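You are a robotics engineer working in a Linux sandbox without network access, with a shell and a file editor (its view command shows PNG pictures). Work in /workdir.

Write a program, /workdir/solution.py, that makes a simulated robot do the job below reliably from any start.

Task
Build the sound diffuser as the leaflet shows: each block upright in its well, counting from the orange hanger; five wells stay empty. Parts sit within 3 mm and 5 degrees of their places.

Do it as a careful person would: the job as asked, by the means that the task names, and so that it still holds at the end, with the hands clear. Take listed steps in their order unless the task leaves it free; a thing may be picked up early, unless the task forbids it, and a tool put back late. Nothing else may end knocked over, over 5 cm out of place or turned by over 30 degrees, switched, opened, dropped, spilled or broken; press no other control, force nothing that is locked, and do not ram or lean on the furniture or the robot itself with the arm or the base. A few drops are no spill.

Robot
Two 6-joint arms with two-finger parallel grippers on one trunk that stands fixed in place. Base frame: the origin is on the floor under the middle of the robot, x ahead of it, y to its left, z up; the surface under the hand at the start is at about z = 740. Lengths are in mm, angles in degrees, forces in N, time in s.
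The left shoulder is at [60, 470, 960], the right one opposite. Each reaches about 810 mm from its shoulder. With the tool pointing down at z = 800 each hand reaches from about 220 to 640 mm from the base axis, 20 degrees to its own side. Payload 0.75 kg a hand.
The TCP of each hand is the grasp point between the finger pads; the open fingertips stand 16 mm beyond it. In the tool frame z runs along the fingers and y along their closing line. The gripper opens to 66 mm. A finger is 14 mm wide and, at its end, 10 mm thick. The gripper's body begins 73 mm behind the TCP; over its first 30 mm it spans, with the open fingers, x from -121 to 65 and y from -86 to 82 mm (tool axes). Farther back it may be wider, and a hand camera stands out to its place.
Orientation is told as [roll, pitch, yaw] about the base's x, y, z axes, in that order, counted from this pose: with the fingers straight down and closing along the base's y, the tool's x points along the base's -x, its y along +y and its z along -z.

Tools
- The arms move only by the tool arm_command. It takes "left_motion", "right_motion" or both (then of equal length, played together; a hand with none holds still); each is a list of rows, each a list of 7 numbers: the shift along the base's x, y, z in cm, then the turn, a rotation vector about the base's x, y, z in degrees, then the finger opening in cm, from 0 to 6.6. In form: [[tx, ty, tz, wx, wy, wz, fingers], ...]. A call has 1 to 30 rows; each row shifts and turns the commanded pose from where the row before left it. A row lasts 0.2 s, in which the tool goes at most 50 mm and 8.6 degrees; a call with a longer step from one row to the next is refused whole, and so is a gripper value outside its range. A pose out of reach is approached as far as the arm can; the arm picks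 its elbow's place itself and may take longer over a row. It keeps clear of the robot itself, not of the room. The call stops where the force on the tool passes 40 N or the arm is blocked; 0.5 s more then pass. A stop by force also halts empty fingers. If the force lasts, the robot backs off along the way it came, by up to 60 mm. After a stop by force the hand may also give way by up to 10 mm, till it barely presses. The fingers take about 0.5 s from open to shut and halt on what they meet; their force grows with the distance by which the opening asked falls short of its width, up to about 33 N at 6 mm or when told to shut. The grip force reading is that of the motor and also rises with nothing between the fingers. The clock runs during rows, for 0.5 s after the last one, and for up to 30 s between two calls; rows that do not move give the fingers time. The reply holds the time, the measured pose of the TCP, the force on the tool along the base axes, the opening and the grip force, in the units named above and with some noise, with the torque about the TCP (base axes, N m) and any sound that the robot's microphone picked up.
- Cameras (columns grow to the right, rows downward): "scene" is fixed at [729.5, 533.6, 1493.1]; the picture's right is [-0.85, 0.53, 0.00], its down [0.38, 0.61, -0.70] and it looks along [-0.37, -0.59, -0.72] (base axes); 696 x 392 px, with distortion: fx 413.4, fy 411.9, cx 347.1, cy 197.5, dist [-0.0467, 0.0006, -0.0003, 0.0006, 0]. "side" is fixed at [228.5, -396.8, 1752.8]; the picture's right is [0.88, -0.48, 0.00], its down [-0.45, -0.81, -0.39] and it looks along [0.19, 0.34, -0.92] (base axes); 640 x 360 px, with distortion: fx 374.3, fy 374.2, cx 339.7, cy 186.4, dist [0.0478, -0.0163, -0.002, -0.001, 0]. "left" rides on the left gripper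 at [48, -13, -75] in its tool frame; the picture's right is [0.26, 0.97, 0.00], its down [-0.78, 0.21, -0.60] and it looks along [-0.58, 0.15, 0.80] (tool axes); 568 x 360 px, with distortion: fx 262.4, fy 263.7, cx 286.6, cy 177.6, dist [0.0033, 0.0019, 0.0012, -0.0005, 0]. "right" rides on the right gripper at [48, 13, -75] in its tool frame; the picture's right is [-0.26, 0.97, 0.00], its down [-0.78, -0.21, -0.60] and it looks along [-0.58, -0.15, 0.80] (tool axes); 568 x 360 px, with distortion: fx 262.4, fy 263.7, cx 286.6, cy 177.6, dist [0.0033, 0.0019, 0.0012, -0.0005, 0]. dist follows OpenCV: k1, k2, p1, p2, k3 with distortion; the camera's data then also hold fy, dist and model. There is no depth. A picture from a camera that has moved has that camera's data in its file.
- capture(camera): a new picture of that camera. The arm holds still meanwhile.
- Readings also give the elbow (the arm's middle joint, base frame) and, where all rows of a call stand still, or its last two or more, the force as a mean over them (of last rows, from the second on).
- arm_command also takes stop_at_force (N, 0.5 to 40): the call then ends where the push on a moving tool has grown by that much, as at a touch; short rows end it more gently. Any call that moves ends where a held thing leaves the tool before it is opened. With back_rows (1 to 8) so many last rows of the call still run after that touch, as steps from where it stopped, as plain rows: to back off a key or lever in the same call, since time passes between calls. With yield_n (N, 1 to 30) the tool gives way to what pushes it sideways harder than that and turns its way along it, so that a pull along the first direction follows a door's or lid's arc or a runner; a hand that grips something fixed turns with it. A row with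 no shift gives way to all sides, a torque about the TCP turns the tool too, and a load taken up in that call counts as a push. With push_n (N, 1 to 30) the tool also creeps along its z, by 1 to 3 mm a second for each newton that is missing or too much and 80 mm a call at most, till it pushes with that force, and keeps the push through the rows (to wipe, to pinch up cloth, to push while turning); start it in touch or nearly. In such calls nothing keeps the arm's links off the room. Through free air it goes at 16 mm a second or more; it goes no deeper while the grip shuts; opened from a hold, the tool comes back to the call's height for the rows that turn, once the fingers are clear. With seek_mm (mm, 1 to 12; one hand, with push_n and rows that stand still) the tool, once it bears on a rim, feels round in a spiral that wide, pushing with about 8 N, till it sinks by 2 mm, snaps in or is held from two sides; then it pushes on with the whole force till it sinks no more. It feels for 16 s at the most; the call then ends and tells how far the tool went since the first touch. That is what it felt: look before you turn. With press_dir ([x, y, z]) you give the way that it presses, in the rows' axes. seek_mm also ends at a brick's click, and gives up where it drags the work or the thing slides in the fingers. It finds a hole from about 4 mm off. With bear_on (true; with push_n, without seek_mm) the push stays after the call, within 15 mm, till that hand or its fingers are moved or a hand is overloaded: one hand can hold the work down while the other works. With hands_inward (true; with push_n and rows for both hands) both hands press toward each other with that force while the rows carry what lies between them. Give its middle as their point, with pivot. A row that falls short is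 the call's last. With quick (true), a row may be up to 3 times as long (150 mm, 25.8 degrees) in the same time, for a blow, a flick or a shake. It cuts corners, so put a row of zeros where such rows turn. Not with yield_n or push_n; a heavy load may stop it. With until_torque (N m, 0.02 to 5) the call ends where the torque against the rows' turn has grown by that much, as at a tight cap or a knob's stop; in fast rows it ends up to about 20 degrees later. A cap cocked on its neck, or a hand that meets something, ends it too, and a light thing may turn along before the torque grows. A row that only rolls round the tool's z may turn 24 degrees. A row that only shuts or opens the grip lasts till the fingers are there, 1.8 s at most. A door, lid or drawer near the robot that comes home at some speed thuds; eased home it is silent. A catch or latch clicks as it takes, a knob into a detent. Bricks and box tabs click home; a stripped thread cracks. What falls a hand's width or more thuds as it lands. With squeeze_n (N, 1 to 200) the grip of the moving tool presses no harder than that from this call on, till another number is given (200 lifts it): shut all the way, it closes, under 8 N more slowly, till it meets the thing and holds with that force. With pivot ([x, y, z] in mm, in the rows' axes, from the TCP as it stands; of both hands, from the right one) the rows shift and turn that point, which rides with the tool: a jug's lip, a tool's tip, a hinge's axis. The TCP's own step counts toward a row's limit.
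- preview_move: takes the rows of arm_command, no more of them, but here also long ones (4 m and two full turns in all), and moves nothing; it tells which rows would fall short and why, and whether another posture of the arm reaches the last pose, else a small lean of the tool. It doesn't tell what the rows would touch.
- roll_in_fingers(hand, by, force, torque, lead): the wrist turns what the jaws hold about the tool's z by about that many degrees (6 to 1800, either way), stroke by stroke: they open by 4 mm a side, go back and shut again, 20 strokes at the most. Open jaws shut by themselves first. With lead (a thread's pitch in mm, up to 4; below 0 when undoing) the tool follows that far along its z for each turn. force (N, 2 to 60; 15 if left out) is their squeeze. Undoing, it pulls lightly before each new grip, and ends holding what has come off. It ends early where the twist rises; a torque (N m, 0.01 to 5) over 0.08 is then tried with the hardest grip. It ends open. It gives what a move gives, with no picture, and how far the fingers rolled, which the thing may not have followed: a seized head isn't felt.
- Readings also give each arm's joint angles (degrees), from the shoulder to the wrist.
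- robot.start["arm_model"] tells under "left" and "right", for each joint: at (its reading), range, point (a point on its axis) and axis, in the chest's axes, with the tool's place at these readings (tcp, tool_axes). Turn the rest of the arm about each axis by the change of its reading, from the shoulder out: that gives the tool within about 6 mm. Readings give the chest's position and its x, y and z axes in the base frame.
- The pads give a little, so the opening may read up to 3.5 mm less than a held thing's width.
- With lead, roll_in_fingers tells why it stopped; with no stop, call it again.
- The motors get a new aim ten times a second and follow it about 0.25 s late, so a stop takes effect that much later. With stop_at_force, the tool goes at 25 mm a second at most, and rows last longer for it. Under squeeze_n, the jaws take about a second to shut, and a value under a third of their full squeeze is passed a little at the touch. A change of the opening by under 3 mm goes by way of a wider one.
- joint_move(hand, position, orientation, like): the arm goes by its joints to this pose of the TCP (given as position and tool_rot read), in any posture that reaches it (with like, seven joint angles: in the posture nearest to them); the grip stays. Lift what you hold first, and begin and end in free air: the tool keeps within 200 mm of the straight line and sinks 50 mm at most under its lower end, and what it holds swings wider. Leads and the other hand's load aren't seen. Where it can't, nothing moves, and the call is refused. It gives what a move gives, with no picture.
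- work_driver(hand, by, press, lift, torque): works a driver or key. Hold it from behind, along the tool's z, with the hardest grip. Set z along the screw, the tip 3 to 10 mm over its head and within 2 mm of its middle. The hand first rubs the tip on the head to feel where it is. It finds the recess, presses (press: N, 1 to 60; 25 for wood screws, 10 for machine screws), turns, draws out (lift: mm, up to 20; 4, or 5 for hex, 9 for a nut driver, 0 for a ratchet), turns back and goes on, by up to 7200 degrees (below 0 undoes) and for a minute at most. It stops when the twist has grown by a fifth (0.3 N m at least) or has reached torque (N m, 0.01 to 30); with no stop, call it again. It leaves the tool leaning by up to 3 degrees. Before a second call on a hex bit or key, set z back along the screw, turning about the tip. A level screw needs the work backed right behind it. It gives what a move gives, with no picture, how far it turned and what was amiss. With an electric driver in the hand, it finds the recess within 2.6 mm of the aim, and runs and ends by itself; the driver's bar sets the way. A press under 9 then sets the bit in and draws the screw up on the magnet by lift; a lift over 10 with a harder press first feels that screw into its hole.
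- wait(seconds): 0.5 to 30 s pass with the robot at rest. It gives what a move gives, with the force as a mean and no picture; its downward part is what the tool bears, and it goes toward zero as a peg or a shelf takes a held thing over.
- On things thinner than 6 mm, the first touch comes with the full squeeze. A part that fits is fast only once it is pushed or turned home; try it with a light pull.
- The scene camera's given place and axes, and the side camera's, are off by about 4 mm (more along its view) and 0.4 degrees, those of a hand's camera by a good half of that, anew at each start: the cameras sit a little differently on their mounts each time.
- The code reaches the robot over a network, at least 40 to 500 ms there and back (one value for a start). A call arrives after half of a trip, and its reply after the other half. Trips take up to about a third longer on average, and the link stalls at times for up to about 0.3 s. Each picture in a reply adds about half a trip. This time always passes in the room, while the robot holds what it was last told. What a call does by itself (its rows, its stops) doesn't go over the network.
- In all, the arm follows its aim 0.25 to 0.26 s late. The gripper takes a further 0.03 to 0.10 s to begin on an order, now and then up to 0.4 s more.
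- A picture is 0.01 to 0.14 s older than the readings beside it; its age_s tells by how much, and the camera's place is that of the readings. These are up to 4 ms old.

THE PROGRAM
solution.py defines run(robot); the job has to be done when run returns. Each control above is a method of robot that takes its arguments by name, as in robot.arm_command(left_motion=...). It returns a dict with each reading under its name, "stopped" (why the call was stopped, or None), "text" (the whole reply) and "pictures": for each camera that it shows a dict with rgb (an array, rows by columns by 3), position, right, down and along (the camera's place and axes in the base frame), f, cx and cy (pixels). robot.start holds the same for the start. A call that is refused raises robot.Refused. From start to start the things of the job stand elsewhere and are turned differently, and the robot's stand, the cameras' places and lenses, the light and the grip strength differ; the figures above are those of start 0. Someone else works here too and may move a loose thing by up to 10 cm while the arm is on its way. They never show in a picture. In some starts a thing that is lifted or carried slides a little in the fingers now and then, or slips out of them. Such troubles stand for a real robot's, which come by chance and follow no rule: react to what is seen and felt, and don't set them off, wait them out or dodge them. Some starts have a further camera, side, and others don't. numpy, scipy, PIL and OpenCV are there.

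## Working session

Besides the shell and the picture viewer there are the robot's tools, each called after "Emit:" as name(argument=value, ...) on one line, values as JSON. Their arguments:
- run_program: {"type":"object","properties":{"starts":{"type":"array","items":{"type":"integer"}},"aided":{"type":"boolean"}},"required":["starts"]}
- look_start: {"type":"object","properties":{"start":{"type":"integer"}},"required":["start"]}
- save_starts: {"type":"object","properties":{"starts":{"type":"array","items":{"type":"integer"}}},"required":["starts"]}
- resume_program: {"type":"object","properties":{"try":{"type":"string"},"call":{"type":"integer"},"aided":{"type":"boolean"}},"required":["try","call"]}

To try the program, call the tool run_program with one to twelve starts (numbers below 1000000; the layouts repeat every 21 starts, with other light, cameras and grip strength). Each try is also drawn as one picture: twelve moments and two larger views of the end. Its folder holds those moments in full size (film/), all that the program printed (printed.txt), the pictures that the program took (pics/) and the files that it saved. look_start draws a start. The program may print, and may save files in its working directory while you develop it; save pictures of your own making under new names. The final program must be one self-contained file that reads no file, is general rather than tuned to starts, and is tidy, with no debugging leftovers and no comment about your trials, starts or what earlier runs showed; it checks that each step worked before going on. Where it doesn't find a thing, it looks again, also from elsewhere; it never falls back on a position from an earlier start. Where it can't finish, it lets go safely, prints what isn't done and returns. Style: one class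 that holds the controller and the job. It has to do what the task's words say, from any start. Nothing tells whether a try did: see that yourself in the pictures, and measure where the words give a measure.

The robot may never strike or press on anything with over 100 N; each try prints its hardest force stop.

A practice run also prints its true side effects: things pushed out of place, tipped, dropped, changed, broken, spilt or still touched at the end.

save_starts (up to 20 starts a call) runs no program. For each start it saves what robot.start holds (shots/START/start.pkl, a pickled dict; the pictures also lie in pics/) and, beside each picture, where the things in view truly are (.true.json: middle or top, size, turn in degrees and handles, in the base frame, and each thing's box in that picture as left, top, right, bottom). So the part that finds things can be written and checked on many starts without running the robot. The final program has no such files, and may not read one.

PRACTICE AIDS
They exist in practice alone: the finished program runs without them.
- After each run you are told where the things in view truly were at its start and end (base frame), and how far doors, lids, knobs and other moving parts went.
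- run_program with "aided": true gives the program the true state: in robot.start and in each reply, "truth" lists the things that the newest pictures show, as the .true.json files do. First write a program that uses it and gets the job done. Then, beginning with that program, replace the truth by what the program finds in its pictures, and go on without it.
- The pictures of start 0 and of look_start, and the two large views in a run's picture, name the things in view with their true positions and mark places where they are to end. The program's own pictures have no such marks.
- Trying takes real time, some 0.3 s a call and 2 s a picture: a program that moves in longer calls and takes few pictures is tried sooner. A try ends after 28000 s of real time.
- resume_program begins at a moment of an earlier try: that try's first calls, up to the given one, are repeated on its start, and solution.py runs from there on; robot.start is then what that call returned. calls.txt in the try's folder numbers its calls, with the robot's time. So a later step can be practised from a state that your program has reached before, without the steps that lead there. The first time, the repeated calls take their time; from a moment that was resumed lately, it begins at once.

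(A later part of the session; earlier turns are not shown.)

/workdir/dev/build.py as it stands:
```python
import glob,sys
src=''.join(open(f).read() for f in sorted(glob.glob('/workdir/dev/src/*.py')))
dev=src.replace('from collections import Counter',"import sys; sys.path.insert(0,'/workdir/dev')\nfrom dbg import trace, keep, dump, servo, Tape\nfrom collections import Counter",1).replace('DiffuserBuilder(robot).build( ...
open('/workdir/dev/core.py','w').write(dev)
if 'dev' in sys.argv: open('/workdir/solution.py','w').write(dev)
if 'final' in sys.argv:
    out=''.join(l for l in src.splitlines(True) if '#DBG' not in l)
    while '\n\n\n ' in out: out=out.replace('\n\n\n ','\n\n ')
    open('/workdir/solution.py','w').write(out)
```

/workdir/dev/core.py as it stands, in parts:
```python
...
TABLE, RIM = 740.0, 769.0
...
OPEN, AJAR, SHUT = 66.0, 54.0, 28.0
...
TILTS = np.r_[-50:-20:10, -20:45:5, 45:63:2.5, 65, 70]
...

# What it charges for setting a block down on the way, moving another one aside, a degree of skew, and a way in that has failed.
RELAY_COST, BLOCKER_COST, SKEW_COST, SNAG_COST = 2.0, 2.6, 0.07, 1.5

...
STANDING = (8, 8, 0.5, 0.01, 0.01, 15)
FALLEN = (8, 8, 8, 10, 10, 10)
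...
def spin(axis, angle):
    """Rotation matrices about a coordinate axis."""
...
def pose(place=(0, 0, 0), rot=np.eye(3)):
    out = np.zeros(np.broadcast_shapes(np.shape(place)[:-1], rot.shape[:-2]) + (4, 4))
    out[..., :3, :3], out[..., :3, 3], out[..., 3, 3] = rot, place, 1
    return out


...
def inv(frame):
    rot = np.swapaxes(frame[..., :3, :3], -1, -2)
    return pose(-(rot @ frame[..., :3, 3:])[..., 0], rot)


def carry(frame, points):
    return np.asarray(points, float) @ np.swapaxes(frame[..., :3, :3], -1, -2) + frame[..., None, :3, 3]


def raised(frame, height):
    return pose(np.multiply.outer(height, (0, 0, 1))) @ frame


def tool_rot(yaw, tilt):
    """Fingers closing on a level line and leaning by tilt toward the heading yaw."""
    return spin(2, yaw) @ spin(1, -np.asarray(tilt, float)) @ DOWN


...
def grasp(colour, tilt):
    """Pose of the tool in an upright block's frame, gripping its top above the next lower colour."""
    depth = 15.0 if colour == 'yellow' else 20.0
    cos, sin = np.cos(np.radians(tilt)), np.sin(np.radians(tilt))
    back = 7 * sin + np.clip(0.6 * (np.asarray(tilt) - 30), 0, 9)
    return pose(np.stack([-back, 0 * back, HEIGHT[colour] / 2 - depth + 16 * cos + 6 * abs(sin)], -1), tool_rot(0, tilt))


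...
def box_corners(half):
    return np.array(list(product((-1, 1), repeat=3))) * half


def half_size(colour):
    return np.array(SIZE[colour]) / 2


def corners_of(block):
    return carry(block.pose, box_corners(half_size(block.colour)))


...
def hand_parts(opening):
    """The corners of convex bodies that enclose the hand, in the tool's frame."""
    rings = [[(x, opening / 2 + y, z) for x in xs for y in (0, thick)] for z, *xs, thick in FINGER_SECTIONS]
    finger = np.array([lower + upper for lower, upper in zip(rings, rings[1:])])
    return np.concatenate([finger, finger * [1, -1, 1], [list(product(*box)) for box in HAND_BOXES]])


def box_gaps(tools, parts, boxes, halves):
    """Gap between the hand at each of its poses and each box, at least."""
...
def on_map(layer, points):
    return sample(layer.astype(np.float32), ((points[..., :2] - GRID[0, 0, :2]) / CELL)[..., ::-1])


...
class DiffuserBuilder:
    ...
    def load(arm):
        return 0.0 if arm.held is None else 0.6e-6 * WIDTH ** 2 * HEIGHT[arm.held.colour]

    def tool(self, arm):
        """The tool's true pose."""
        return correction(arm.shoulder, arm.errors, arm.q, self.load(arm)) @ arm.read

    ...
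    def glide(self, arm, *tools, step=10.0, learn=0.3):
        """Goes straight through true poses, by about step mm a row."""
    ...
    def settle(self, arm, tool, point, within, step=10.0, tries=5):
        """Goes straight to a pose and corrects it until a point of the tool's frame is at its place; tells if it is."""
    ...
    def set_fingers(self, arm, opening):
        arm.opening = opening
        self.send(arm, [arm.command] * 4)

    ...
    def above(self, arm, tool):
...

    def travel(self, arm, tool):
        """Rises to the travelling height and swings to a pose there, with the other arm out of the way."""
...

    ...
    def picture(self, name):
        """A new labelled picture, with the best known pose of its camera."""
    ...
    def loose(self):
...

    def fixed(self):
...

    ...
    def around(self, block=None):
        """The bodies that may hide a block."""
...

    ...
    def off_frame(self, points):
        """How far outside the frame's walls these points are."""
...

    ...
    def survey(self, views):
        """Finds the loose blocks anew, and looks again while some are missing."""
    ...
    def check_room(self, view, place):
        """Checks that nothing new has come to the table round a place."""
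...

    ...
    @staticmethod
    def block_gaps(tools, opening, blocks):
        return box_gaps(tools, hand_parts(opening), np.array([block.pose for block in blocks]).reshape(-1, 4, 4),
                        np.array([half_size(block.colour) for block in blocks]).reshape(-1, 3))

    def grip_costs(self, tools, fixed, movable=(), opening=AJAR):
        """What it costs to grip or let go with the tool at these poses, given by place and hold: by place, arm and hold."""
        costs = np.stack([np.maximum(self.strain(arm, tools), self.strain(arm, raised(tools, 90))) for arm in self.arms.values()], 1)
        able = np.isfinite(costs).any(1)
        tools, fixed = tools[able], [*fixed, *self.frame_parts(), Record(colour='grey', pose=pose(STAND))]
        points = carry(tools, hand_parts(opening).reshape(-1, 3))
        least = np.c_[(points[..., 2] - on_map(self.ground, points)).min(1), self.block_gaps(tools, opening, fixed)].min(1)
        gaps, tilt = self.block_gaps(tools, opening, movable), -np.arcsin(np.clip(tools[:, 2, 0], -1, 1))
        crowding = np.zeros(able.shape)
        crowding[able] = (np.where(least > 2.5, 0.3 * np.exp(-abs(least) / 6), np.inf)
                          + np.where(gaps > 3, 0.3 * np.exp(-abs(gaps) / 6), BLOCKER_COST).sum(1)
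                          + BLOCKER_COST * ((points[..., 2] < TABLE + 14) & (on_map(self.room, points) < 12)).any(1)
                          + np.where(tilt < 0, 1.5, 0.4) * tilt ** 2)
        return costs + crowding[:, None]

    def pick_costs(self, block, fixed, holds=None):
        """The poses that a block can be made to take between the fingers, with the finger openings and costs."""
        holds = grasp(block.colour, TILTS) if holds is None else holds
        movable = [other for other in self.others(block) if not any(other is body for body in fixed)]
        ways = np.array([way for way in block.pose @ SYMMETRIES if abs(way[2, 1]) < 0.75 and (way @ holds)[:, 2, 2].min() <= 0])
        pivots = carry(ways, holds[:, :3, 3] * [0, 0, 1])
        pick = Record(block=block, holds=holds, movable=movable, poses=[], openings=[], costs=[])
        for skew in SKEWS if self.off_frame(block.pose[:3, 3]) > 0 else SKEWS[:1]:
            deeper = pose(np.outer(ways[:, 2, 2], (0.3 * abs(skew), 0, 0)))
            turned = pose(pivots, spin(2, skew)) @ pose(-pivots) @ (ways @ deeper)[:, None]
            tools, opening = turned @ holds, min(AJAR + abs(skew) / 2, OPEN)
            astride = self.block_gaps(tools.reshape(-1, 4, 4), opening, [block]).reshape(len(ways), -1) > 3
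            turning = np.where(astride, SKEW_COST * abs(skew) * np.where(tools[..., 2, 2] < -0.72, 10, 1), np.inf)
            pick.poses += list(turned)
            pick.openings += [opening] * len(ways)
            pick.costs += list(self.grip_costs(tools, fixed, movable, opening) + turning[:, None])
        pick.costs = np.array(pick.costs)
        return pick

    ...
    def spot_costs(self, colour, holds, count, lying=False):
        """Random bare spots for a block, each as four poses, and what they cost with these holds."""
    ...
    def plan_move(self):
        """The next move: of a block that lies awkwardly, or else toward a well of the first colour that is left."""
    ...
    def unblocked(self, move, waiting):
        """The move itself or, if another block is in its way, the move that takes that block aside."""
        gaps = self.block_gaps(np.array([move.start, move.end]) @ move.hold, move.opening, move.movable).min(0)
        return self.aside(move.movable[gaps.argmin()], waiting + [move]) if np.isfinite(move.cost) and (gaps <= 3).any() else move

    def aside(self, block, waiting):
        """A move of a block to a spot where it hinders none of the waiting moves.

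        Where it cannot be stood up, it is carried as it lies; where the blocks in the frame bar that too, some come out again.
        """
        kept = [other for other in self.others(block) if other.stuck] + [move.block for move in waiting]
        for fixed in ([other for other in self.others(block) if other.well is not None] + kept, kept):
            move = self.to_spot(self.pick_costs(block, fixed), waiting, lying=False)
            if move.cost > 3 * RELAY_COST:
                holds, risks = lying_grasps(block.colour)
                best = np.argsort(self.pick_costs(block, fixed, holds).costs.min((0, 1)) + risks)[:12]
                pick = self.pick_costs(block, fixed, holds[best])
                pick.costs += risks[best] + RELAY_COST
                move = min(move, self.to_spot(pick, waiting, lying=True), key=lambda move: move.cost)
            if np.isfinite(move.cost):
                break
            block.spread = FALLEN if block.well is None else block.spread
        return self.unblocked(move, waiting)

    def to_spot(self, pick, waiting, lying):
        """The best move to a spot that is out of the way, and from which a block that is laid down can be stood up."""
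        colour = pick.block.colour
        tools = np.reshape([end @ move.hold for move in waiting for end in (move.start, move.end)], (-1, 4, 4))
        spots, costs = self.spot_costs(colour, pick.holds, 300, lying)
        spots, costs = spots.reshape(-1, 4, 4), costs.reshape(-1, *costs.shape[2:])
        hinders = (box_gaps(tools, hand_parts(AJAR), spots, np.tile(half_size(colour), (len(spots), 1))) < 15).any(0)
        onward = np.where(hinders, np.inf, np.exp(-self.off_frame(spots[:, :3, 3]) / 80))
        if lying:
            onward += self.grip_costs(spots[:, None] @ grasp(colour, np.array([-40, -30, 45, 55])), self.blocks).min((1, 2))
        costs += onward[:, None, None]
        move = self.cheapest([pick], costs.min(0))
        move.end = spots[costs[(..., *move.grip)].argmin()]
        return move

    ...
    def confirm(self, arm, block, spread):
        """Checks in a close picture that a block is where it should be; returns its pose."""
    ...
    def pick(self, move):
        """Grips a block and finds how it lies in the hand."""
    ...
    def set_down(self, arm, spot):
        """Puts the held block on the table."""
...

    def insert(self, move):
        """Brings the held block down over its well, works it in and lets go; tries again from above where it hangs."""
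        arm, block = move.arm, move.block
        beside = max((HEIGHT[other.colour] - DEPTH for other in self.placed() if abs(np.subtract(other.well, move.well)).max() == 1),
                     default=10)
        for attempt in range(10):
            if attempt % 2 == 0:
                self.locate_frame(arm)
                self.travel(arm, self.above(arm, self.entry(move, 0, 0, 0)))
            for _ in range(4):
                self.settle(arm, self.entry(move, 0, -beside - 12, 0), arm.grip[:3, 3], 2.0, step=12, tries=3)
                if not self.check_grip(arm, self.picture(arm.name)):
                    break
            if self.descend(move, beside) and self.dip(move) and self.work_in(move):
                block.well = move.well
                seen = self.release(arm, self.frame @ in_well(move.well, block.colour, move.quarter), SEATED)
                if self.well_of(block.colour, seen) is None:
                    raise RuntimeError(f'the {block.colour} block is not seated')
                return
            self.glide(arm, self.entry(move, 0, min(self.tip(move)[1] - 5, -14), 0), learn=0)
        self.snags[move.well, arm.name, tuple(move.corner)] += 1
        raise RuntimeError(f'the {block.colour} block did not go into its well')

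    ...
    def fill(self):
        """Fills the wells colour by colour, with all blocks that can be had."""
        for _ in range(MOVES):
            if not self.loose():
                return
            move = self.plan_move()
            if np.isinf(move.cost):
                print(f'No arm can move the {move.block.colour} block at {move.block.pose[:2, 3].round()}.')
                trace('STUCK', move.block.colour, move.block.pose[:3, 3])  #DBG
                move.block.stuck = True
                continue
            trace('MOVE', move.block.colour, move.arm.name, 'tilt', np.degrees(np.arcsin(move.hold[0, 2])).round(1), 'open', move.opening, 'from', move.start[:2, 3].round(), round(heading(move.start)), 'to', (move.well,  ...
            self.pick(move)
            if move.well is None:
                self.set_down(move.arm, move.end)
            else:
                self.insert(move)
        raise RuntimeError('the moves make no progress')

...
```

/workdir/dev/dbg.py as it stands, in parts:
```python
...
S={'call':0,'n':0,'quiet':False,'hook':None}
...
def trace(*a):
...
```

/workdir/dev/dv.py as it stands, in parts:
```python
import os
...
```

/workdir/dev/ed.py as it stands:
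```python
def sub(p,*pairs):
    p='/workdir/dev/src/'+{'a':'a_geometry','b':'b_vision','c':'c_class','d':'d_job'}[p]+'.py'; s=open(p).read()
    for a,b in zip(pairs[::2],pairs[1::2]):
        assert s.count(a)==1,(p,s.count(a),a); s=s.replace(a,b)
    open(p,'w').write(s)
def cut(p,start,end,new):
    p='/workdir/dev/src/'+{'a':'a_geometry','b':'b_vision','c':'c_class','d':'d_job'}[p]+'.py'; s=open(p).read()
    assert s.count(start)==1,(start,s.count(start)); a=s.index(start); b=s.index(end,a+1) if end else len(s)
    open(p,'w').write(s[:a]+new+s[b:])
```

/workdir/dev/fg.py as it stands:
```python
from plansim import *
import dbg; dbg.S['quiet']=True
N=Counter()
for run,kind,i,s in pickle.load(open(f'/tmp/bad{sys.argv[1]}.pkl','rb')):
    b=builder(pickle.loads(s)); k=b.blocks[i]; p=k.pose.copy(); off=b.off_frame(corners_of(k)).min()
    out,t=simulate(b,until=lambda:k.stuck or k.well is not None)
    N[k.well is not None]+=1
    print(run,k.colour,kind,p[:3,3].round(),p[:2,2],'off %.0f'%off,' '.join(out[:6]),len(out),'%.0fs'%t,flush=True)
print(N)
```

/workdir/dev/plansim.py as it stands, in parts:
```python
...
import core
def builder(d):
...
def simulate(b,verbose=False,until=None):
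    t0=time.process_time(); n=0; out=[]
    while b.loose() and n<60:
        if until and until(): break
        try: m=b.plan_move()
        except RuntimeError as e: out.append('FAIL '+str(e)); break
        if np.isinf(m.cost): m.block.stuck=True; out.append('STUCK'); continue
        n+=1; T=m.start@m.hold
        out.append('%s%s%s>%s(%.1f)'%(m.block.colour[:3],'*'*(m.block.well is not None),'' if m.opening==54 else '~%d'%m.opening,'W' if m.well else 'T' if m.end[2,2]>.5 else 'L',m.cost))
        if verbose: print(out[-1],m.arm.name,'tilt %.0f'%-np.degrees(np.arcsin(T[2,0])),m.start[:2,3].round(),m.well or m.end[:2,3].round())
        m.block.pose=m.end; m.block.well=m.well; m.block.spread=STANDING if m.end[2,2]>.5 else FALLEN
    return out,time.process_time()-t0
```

```bash
cd /workdir/dev; python - <<'E'
from ed import *
sub('d',"""        Where it cannot be stood up, it is carried as it lies; where the blocks in the frame bar that too, some come out again.
""","""        Where it cannot be stood up, it is carried as it lies, or else swept; where the frame's blocks bar all that, some come out.
""",
"""                pick.costs += risks[best] + RELAY_COST
                move = min(move, self.to_spot(pick, waiting, lying=True), key=lambda move: move.cost)
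""","""                pick.costs += risks[best] + 2 * RELAY_COST
                move = min(move, self.to_spot(pick, waiting, lying=True), key=lambda move: move.cost)
            if move.cost > SWEEP_COST and self.off_frame(block.pose[:3, 3]) > 0 and block.pose[2, 3] < TABLE + 30:
                move = min([move, *self.sweeps(block, fixed, pick.movable)], key=lambda move: move.cost)
""",
"""    def to_spot(self""","""    def remoteness(self, block, poses):
        \"\"\"How far a block at these poses is from lying within easy reach and clear of the frame.\"\"\"
        stretch = np.min([np.linalg.norm(poses[:, :2, 3] - arm.shoulder[:2], axis=1) for arm in self.arms.values()], 0)
        clearance = self.off_frame(carry(poses, box_corners(half_size(block.colour)))).min(1)
        return np.maximum(stretch - 570, 0) + np.maximum(25 - clearance, 0)

    def sweeps(self, block, fixed, movable):
        \"\"\"Moves in which the shut fingertips push a block over the table to where it is easier to grip.\"\"\"
        yaw, tilt, behind, depth = np.array(list(product(range(-90, 91, 15), (0, 30, 42, 52, 60, 68), range(10, 50, 6), (12, 22)))).T
        corners, outline = corners_of(block), box_corners(half_size(block.colour))
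        for way in spin(2, np.arange(0, 360, 20))[:, :, 0]:
            path = pose(np.outer(np.arange(0, 101, 10), way)) @ block.pose
            gaps = self.block_gaps(path, outline[None], self.around(block)).min(1)
            room = on_map(self.room, carry(path, outline)).min(1)
            free = np.logical_and.accumulate((gaps >= min(gaps[0], 8) - 1) & (room >= min(room[0], 12)))
            gains = np.where(free, -self.remoteness(block, path) + self.remoteness(block, path[:1]), 0)
            if gains.max() > 10:
                face = (half_size(block.colour) / (abs(way @ block.pose[:3, :3]) + 1e-9)).min()
                tips = np.c_[block.pose[:2, 3] - np.outer(face + behind, way[:2]), corners[:, 2].max() - depth]
                holds = inv(block.pose) @ pose(tips, tool_rot(yaw, tilt)) @ pose((0, 0, -16))
                clear = self.block_gaps(block.pose @ holds, hand_parts(0), [block])[:, 0]
                holds = holds[(clear > 3) & (clear < 8)]
                costs = self.grip_costs(path[[0, gains.argmax() // 2, gains.argmax()], None] @ holds, fixed, movable, 0).max(0)
                hand, hold = np.unravel_index(costs.argmin(), costs.shape)
                yield Record(block=block, start=block.pose, end=path[gains.argmax()], opening=0.0, arm=list(self.arms.values())[hand],
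                             hold=holds[hold], cost=SWEEP_COST + costs.min() - gains.max() / 25, movable=movable, well=None)

    def to_spot(self""",
"""    def block_gaps(tools, opening, blocks):
        return box_gaps(tools, hand_parts(opening), np""","""    def block_gaps(tools, parts, blocks):
        return box_gaps(tools, parts, np""",
"""        points = carry(tools, hand_parts(opening).reshape(-1, 3))
""","""        hand = hand_parts(opening)
        points = carry(tools, hand.reshape(-1, 3))
""",
"self.block_gaps(tools, opening, fixed)","self.block_gaps(tools, hand, fixed)",
"self.block_gaps(tools, opening, movable)","self.block_gaps(tools, hand, movable)",
"self.block_gaps(tools.reshape(-1, 4, 4), opening, [block])","self.block_gaps(tools.reshape(-1, 4, 4), hand_parts(opening), [block])",
"@ move.hold, move.opening, move.movable)","@ move.hold, hand_parts(move.opening), move.movable)",
"""    def insert(self, move):
""","""    def sweep(self, move):
        \"\"\"Pushes a block over the table with the shut fingertips, and looks where it has got to.\"\"\"
        arm, block, start = move.arm, move.block, move.start @ move.hold
        arm.opening = AJAR
        self.travel(arm, self.above(arm, start))
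        self.check_room(self.picture(arm.name), move.start[:3, 3])
        self.confirm(arm, block, block.spread)
        self.set_fingers(arm, move.opening)
        self.glide(arm, raised(start, 34), step=15)
        self.settle(arm, start, (0, 0, 0), 2.5, step=6, tries=3)
        self.glide(arm, move.end @ move.hold, step=5, learn=0)
        trace('  swept', (self.tool(arm) - move.end @ move.hold)[:3, 3], 'F', arm.force)  #DBG
        self.glide(arm, self.above(arm, self.tool(arm)), learn=0)
        self.set_fingers(arm, AJAR)
        self.survey([])

    def insert(self, move):
""",
"""            self.pick(move)
            if move.well is None:
                self.set_down(move.arm, move.end)
            else:
                self.insert(move)
""","""            if move.opening == 0:
                self.sweep(move)
            elif move.well is None:
                self.pick(move)
                self.set_down(move.arm, move.end)
            else:
                self.pick(move)
                self.insert(move)
""")
sub('a',"""# What it charges for setting a block down on the way, moving another one aside, a degree of skew, and a way in that has failed.
RELAY_COST, BLOCKER_COST, SKEW_COST, SNAG_COST = 2.0, 2.6, 0.07, 1.5""","""# What it charges for setting a block down on the way, moving another one aside, a degree of skew, a way in that has failed,
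# and pushing a block in place of lifting it.
RELAY_COST, BLOCKER_COST, SKEW_COST, SNAG_COST, SWEEP_COST = 2.0, 2.6, 0.07, 1.5, 15.0""")
s=open('plansim.py').read()
s=s.replace("'W' if m.well else","'S' if m.opening==0 else 'W' if m.well else").replace("m.block.spread=STANDING if m.end[2,2]>.5 else FALLEN","m.block.spread=STANDING if m.end[2,2]>.5 else FALLEN")
open('plansim.py','w').write(s)
s=open('fg.py').read()
s=s.replace("until=lambda:k.stuck or k.well is not None","until=lambda:k.stuck or k.well is not None or (k.pose is not p and k.pose[2,2]>.5)").replace("k.pose.copy()","k.pose").replace("N[k.well is not None]","N[k.stuck]").replace("    out,t=","    if off<10 and p[0,3]<560: continue\n    out,t=")
open('fg.py','w').write(s)
E
python build.py
(timeout 570 python fg.py 0 > o1.txt 2>&1 &) ; timeout 570 python fg.py 1 > o2.txt 2>&1; sleep 3; cat o1.txt; tail -n 3 o2.txt
```

```text
22 yellow free [716. 298. 759.] [ 0.04 -1.  ] off 151 yel~0>S(14.4) yel~64>T(3.1) 2 8s
22 yellow free [714. 257. 759.] [0.2  0.98] off 115 yel~0>S(13.7) yel~0>S(12.2) yel>T(2.3) 3 11s
22 red free [ 616. -119.  759.] [ 0.99 -0.17] off 15 red>T(2.1) 1 4s
22 black free [702.  38. 759.] [0.86 0.52] off 70 STUCK 1 9s
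22 black free [ 740. -301.  759.] [ 0.52 -0.85] off 164 STUCK 1 8s
24 yellow free [324. -13. 759.] [0.96 0.27] off 16 yel>L(5.5) yel>T(4.5) 2 8s
24 yellow free [671.  96. 759.] [0.51 0.86] off 74 yel~0>S(15.1) STUCK 2 11s
24 red free [ 710. -172.  759.] [ 0.54 -0.84] off 106 STUCK 1 9s
24 red free [ 709. -119.  759.] [ 0.73 -0.68] off 103 STUCK 1 9s
24 red free [656. -32. 759.] [-0.71  0.7 ] off 50 STUCK 1 9s
24 blue free [841. 213. 759.] [0.91 0.41] off 224 STUCK 1 9s
26 yellow free [378.  26. 759.] [ 1.   -0.03] off 22 yel>L(8.4) yel>T(2.0) 2 7s
26 yellow free [326. -52. 759.] [0.04 1.  ] off 15 yel>L(8.7) yel>T(1.5) 2 8s
26 black free [ 736. -191.  759.] [ 0.96 -0.27] off 105 bla~59>T(8.9) 1 4s
26 yellow free [652. -61. 755.] [0. 0.] off 56 yel~66>W(3.2) 1 3s
26 yellow free [ 663. -113.  759.] [ 0.23 -0.97] off 66 yel~0>S(14.9) STUCK 2 12s
26 red free [ 736. -478.  759.] [ 0.11 -0.99] off 220 STUCK 1 9s
26 blue free [605.  76. 759.] [-0.85 -0.53] off 54 bla>T(0.5) blu~0>S(14.1) blu>T(1.6) 3 14s
26 blue free [649.  13. 759.] [-0.49 -0.87] off 38 red*>T(0.4) STUCK 2 16s
26 blue free [283. -27. 759.] [-0.86  0.51] off 34 blu>L(5.5) blu>T(1.4) 2 7s
28 yellow free [317. -79. 759.] [0.87 0.49] off 20 yel>L(6.7) yel>L(6.1) yel>L(5.1) yel>T(1.3) 4 16s
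28 yellow free [303. -97. 759.] [-0.53 -0.85] off 32 yel>L(6.5) yel>L(6.0) yel>L(5.1) yel>T(1.3) 4 16s
28 yellow free [613.  78. 759.] [0.73 0.68] off 42 yel~0>S(14.8) yel~64>T(3.4) 2 6s
28 black free [ 723. -460.  759.] [ 0.13 -0.99] off 225 bla~0>S(14.1) bla~0>S(13.1) bla>T(1.2) 3 10s
29 red free [658.  60. 759.] [-0.4  -0.92] off 48 STUCK 1 9s
29 red free [645.  91. 759.] [-0.86 -0.51] off 31 STUCK 1 9s
29 blue free [654.   1. 759.] [-0.59  0.8 ] off 34 STUCK 1 7s
32 yellow free [676.  47. 759.] [0.98 0.18] off 81 STUCK 1 9s
32 yellow free [703.  40. 759.] [0.14 0.99] off 105 STUCK 1 9s
32 yellow free [320.  21. 759.] [-0.49  0.87] off 19 yel>L(5.3) yel>T(1.6) 2 10s
32 yellow free [324.  -7. 759.] [0.05 1.  ] off 20 yel>L(8.1) yel>T(1.9) 2 7s
32 red free [ 644. -163.  759.] [-0.55  0.84] off 36 red~0>S(14.6) red~0>S(15.1) red>T(0.2) red~59>T(9.3) 4 19s
40 blue touch [318. -27. 759.] [ 0.37 -0.93] off 12 blu>L(5.5) blu>T(1.3) 2 10s
40 blue free [637. 157. 759.] [-1.  0.] off 20 blu>L(5.9) blu>T(1.3) 2 10s
40 blue free [662.  89. 759.] [-0.67 -0.74] off 44 STUCK 1 9s
```

```bash
cd /workdir/dev; cat > z.py <<'E'
from plansim import *
import dbg; dbg.S['quiet']=True
for run,kind,i,s in pickle.load(open(f'/tmp/bad0.pkl','rb')):
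    b=builder(pickle.loads(s)); k=b.blocks[i]; p=tuple(k.pose[:2,3].round().astype(int))
    if p in ((740,-301),(710,-172),(736,-478),(663,-113),(645,91),(654,1)):
        print(run,k.colour,p,'room',on_map(b.room,corners_of(k))[::2].round(),'ground',on_map(b.ground,k.pose[:3,3]+np.outer([0,30,60,90],[1,0,0])).round())
        for m in b.sweeps(k,b.fixed(),[o for o in b.loose() if o is not k]): print('  ',(m.end-m.start)[:2,3].round(),'%.1f'%m.cost,end='')
        print()
    if p==(317,-79):
        for _ in range(3):
            m=b.plan_move(); T=m.end@m.hold; print(m.cost,m.end[:3,3],m.end[:3,2],-np.degrees(np.arcsin(T[2,0]))); k.pose=m.end
            print(b.pick_costs(k,b.fixed()).costs.min(0).round(1)); print(b.spot_costs('yellow',grasp('yellow',TILTS),300)[1].min((0,1)).round(1))
E
python z.py
```

```text
22 black (np.int64(740), np.int64(-301)) room [22. 23. 22. 23.] ground [740. 740. 740. 740.]
   [-38. -14.] inf   [-31. -26.] inf   [-50. -87.] inf   [ -9. -49.] inf
24 red (np.int64(710), np.int64(-172)) room [12. 18. 12. 18.] ground [740. 740. 749. 797.]
   [-23.  19.] inf
26 yellow (np.int64(663), np.int64(-113)) room [25. 48. 25. 48.] ground [740. 740. 740. 740.]
   [-17. -98.] inf   [  5. -30.] 14.9
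26 red (np.int64(736), np.int64(-478)) room [12. 20. 12. 20.] ground [740. 740. 740. 740.]

6.707937202290834 [ 584. -216.  759.] [-0.52  0.86  0.  ] -10.000000000000002
[[ inf  inf  inf  inf  inf  inf  inf  inf  inf  inf  inf  inf  inf  inf  inf  inf  inf  inf  inf  inf  inf  inf  inf  inf  inf  inf]
 [17.1  inf  inf  inf  inf  inf  inf  inf  inf  inf  inf  inf  inf  inf  inf  inf  5.2 17.6 17.5 17.5  1.2  1.   0.9  0.9  0.8  0.7]]
[[inf 0.8 0.4 0.2 0.1 0.1 0.  0.  0.  0.  0.1 0.1 0.1 0.1 0.2 0.2 0.4 0.4 0.5 0.5 0.6 0.7 0.8 inf inf inf]
 [inf 0.9 0.5 0.2 0.1 0.1 0.  0.  0.  0.  0.1 0.1 0.2 0.2 0.7 1.  inf inf inf inf inf inf inf inf inf inf]]
6.195294724968711 [324. -72. 759.] [ 1.   -0.03  0.  ] 10.000000000000002
[[inf inf inf inf inf inf inf inf inf inf inf inf inf inf inf inf inf inf inf inf inf inf inf inf inf inf]
 [inf inf inf inf inf inf inf inf inf inf inf inf inf inf inf inf inf inf inf inf 0.8 0.7 0.6 0.5 0.4 0.3]]
[[inf 0.8 0.4 0.2 0.1 0.1 0.  0.  0.  0.  0.1 0.1 0.1 0.1 0.2 0.2 0.4 0.4 0.5 0.6 0.6 0.7 0.8 inf inf inf]
 [inf inf 0.6 0.4 0.2 0.2 0.2 0.  0.  0.1 0.1 0.1 0.2 0.3 0.6 inf inf inf inf inf inf inf inf inf inf inf]]
5.371900438196146 [524. 212. 759.] [0.61 0.79 0.  ] 20.000000000000004
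[[0.6 1.4 inf inf inf inf inf inf inf inf inf inf inf inf inf inf 3.7 0.9 0.8 0.7 0.6 0.5 0.5 0.4 0.3 0.2]
 [inf inf inf inf inf inf inf inf inf inf inf inf inf inf inf inf inf inf inf inf inf inf inf inf inf inf]]
[[inf 0.8 0.4 0.2 0.1 0.1 0.  0.  0.  0.  0.1 0.1 0.1 0.1 0.2 0.3 0.5 0.6 0.7 0.9 0.9 3.6 3.7 inf inf inf]
 [inf inf 0.5 0.2 0.1 0.1 0.  0.  0.  0.  0.1 0.1 0.1 0.3 0.4 0.5 0.6 inf inf inf inf inf inf inf inf inf]]
29 red (np.int64(645), np.int64(91)) room [64. 43. 64. 43.] ground [740. 740. 740. 740.]
   [17. 98.] inf   [-17.  98.] inf   [-45.  78.] inf   [-23.  19.] inf
29 blue (np.int64(654), np.int64(1)) room [59. 53. 59. 53.] ground [740. 740. 740. 740.]
   [17. 98.] inf   [ 17. -98.] inf
```

```bash
cd /workdir/dev; wc -l src/*.py; cat build.py; cat ed.py; du -sh /workdir; df -h /workdir | tail -1
```

```text
  289 src/a_geometry.py
  356 src/b_vision.py
  488 src/c_class.py
  490 src/d_job.py
 1623 total
import glob,sys
src=''.join(open(f).read() for f in sorted(glob.glob('/workdir/dev/src/*.py')))
dev=src.replace('from collections import Counter',"import sys; sys.path.insert(0,'/workdir/dev')\nfrom dbg import trace, keep, dump, servo, Tape\nfrom collections import Counter",1).replace('DiffuserBuilder(robot).build()','DiffuserBuilder(Tape(robot)).build()')
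open('/workdir/dev/core.py','w').write(dev)
if 'dev' in sys.argv: open('/workdir/solution.py','w').write(dev)
if 'final' in sys.argv:
    out=''.join(l for l in src.splitlines(True) if '#DBG' not in l)
    while '\n\n\n ' in out: out=out.replace('\n\n\n ','\n\n ')
    open('/workdir/solution.py','w').write(out)
def sub(p,*pairs):
    p='/workdir/dev/src/'+{'a':'a_geometry','b':'b_vision','c':'c_class','d':'d_job'}[p]+'.py'; s=open(p).read()
    for a,b in zip(pairs[::2],pairs[1::2]):
        assert s.count(a)==1,(p,s.count(a),a); s=s.replace(a,b)
    open(p,'w').write(s)
def cut(p,start,end,new):
    p='/workdir/dev/src/'+{'a':'a_geometry','b':'b_vision','c':'c_class','d':'d_job'}[p]+'.py'; s=open(p).read()
    assert s.count(start)==1,(start,s.count(start)); a=s.index(start); b=s.index(end,a+1) if end else len(s)
    open(p,'w').write(s[:a]+new+s[b:])
6.8G	/workdir
/dev/vda        252G  8.5G   73G  11% /
```

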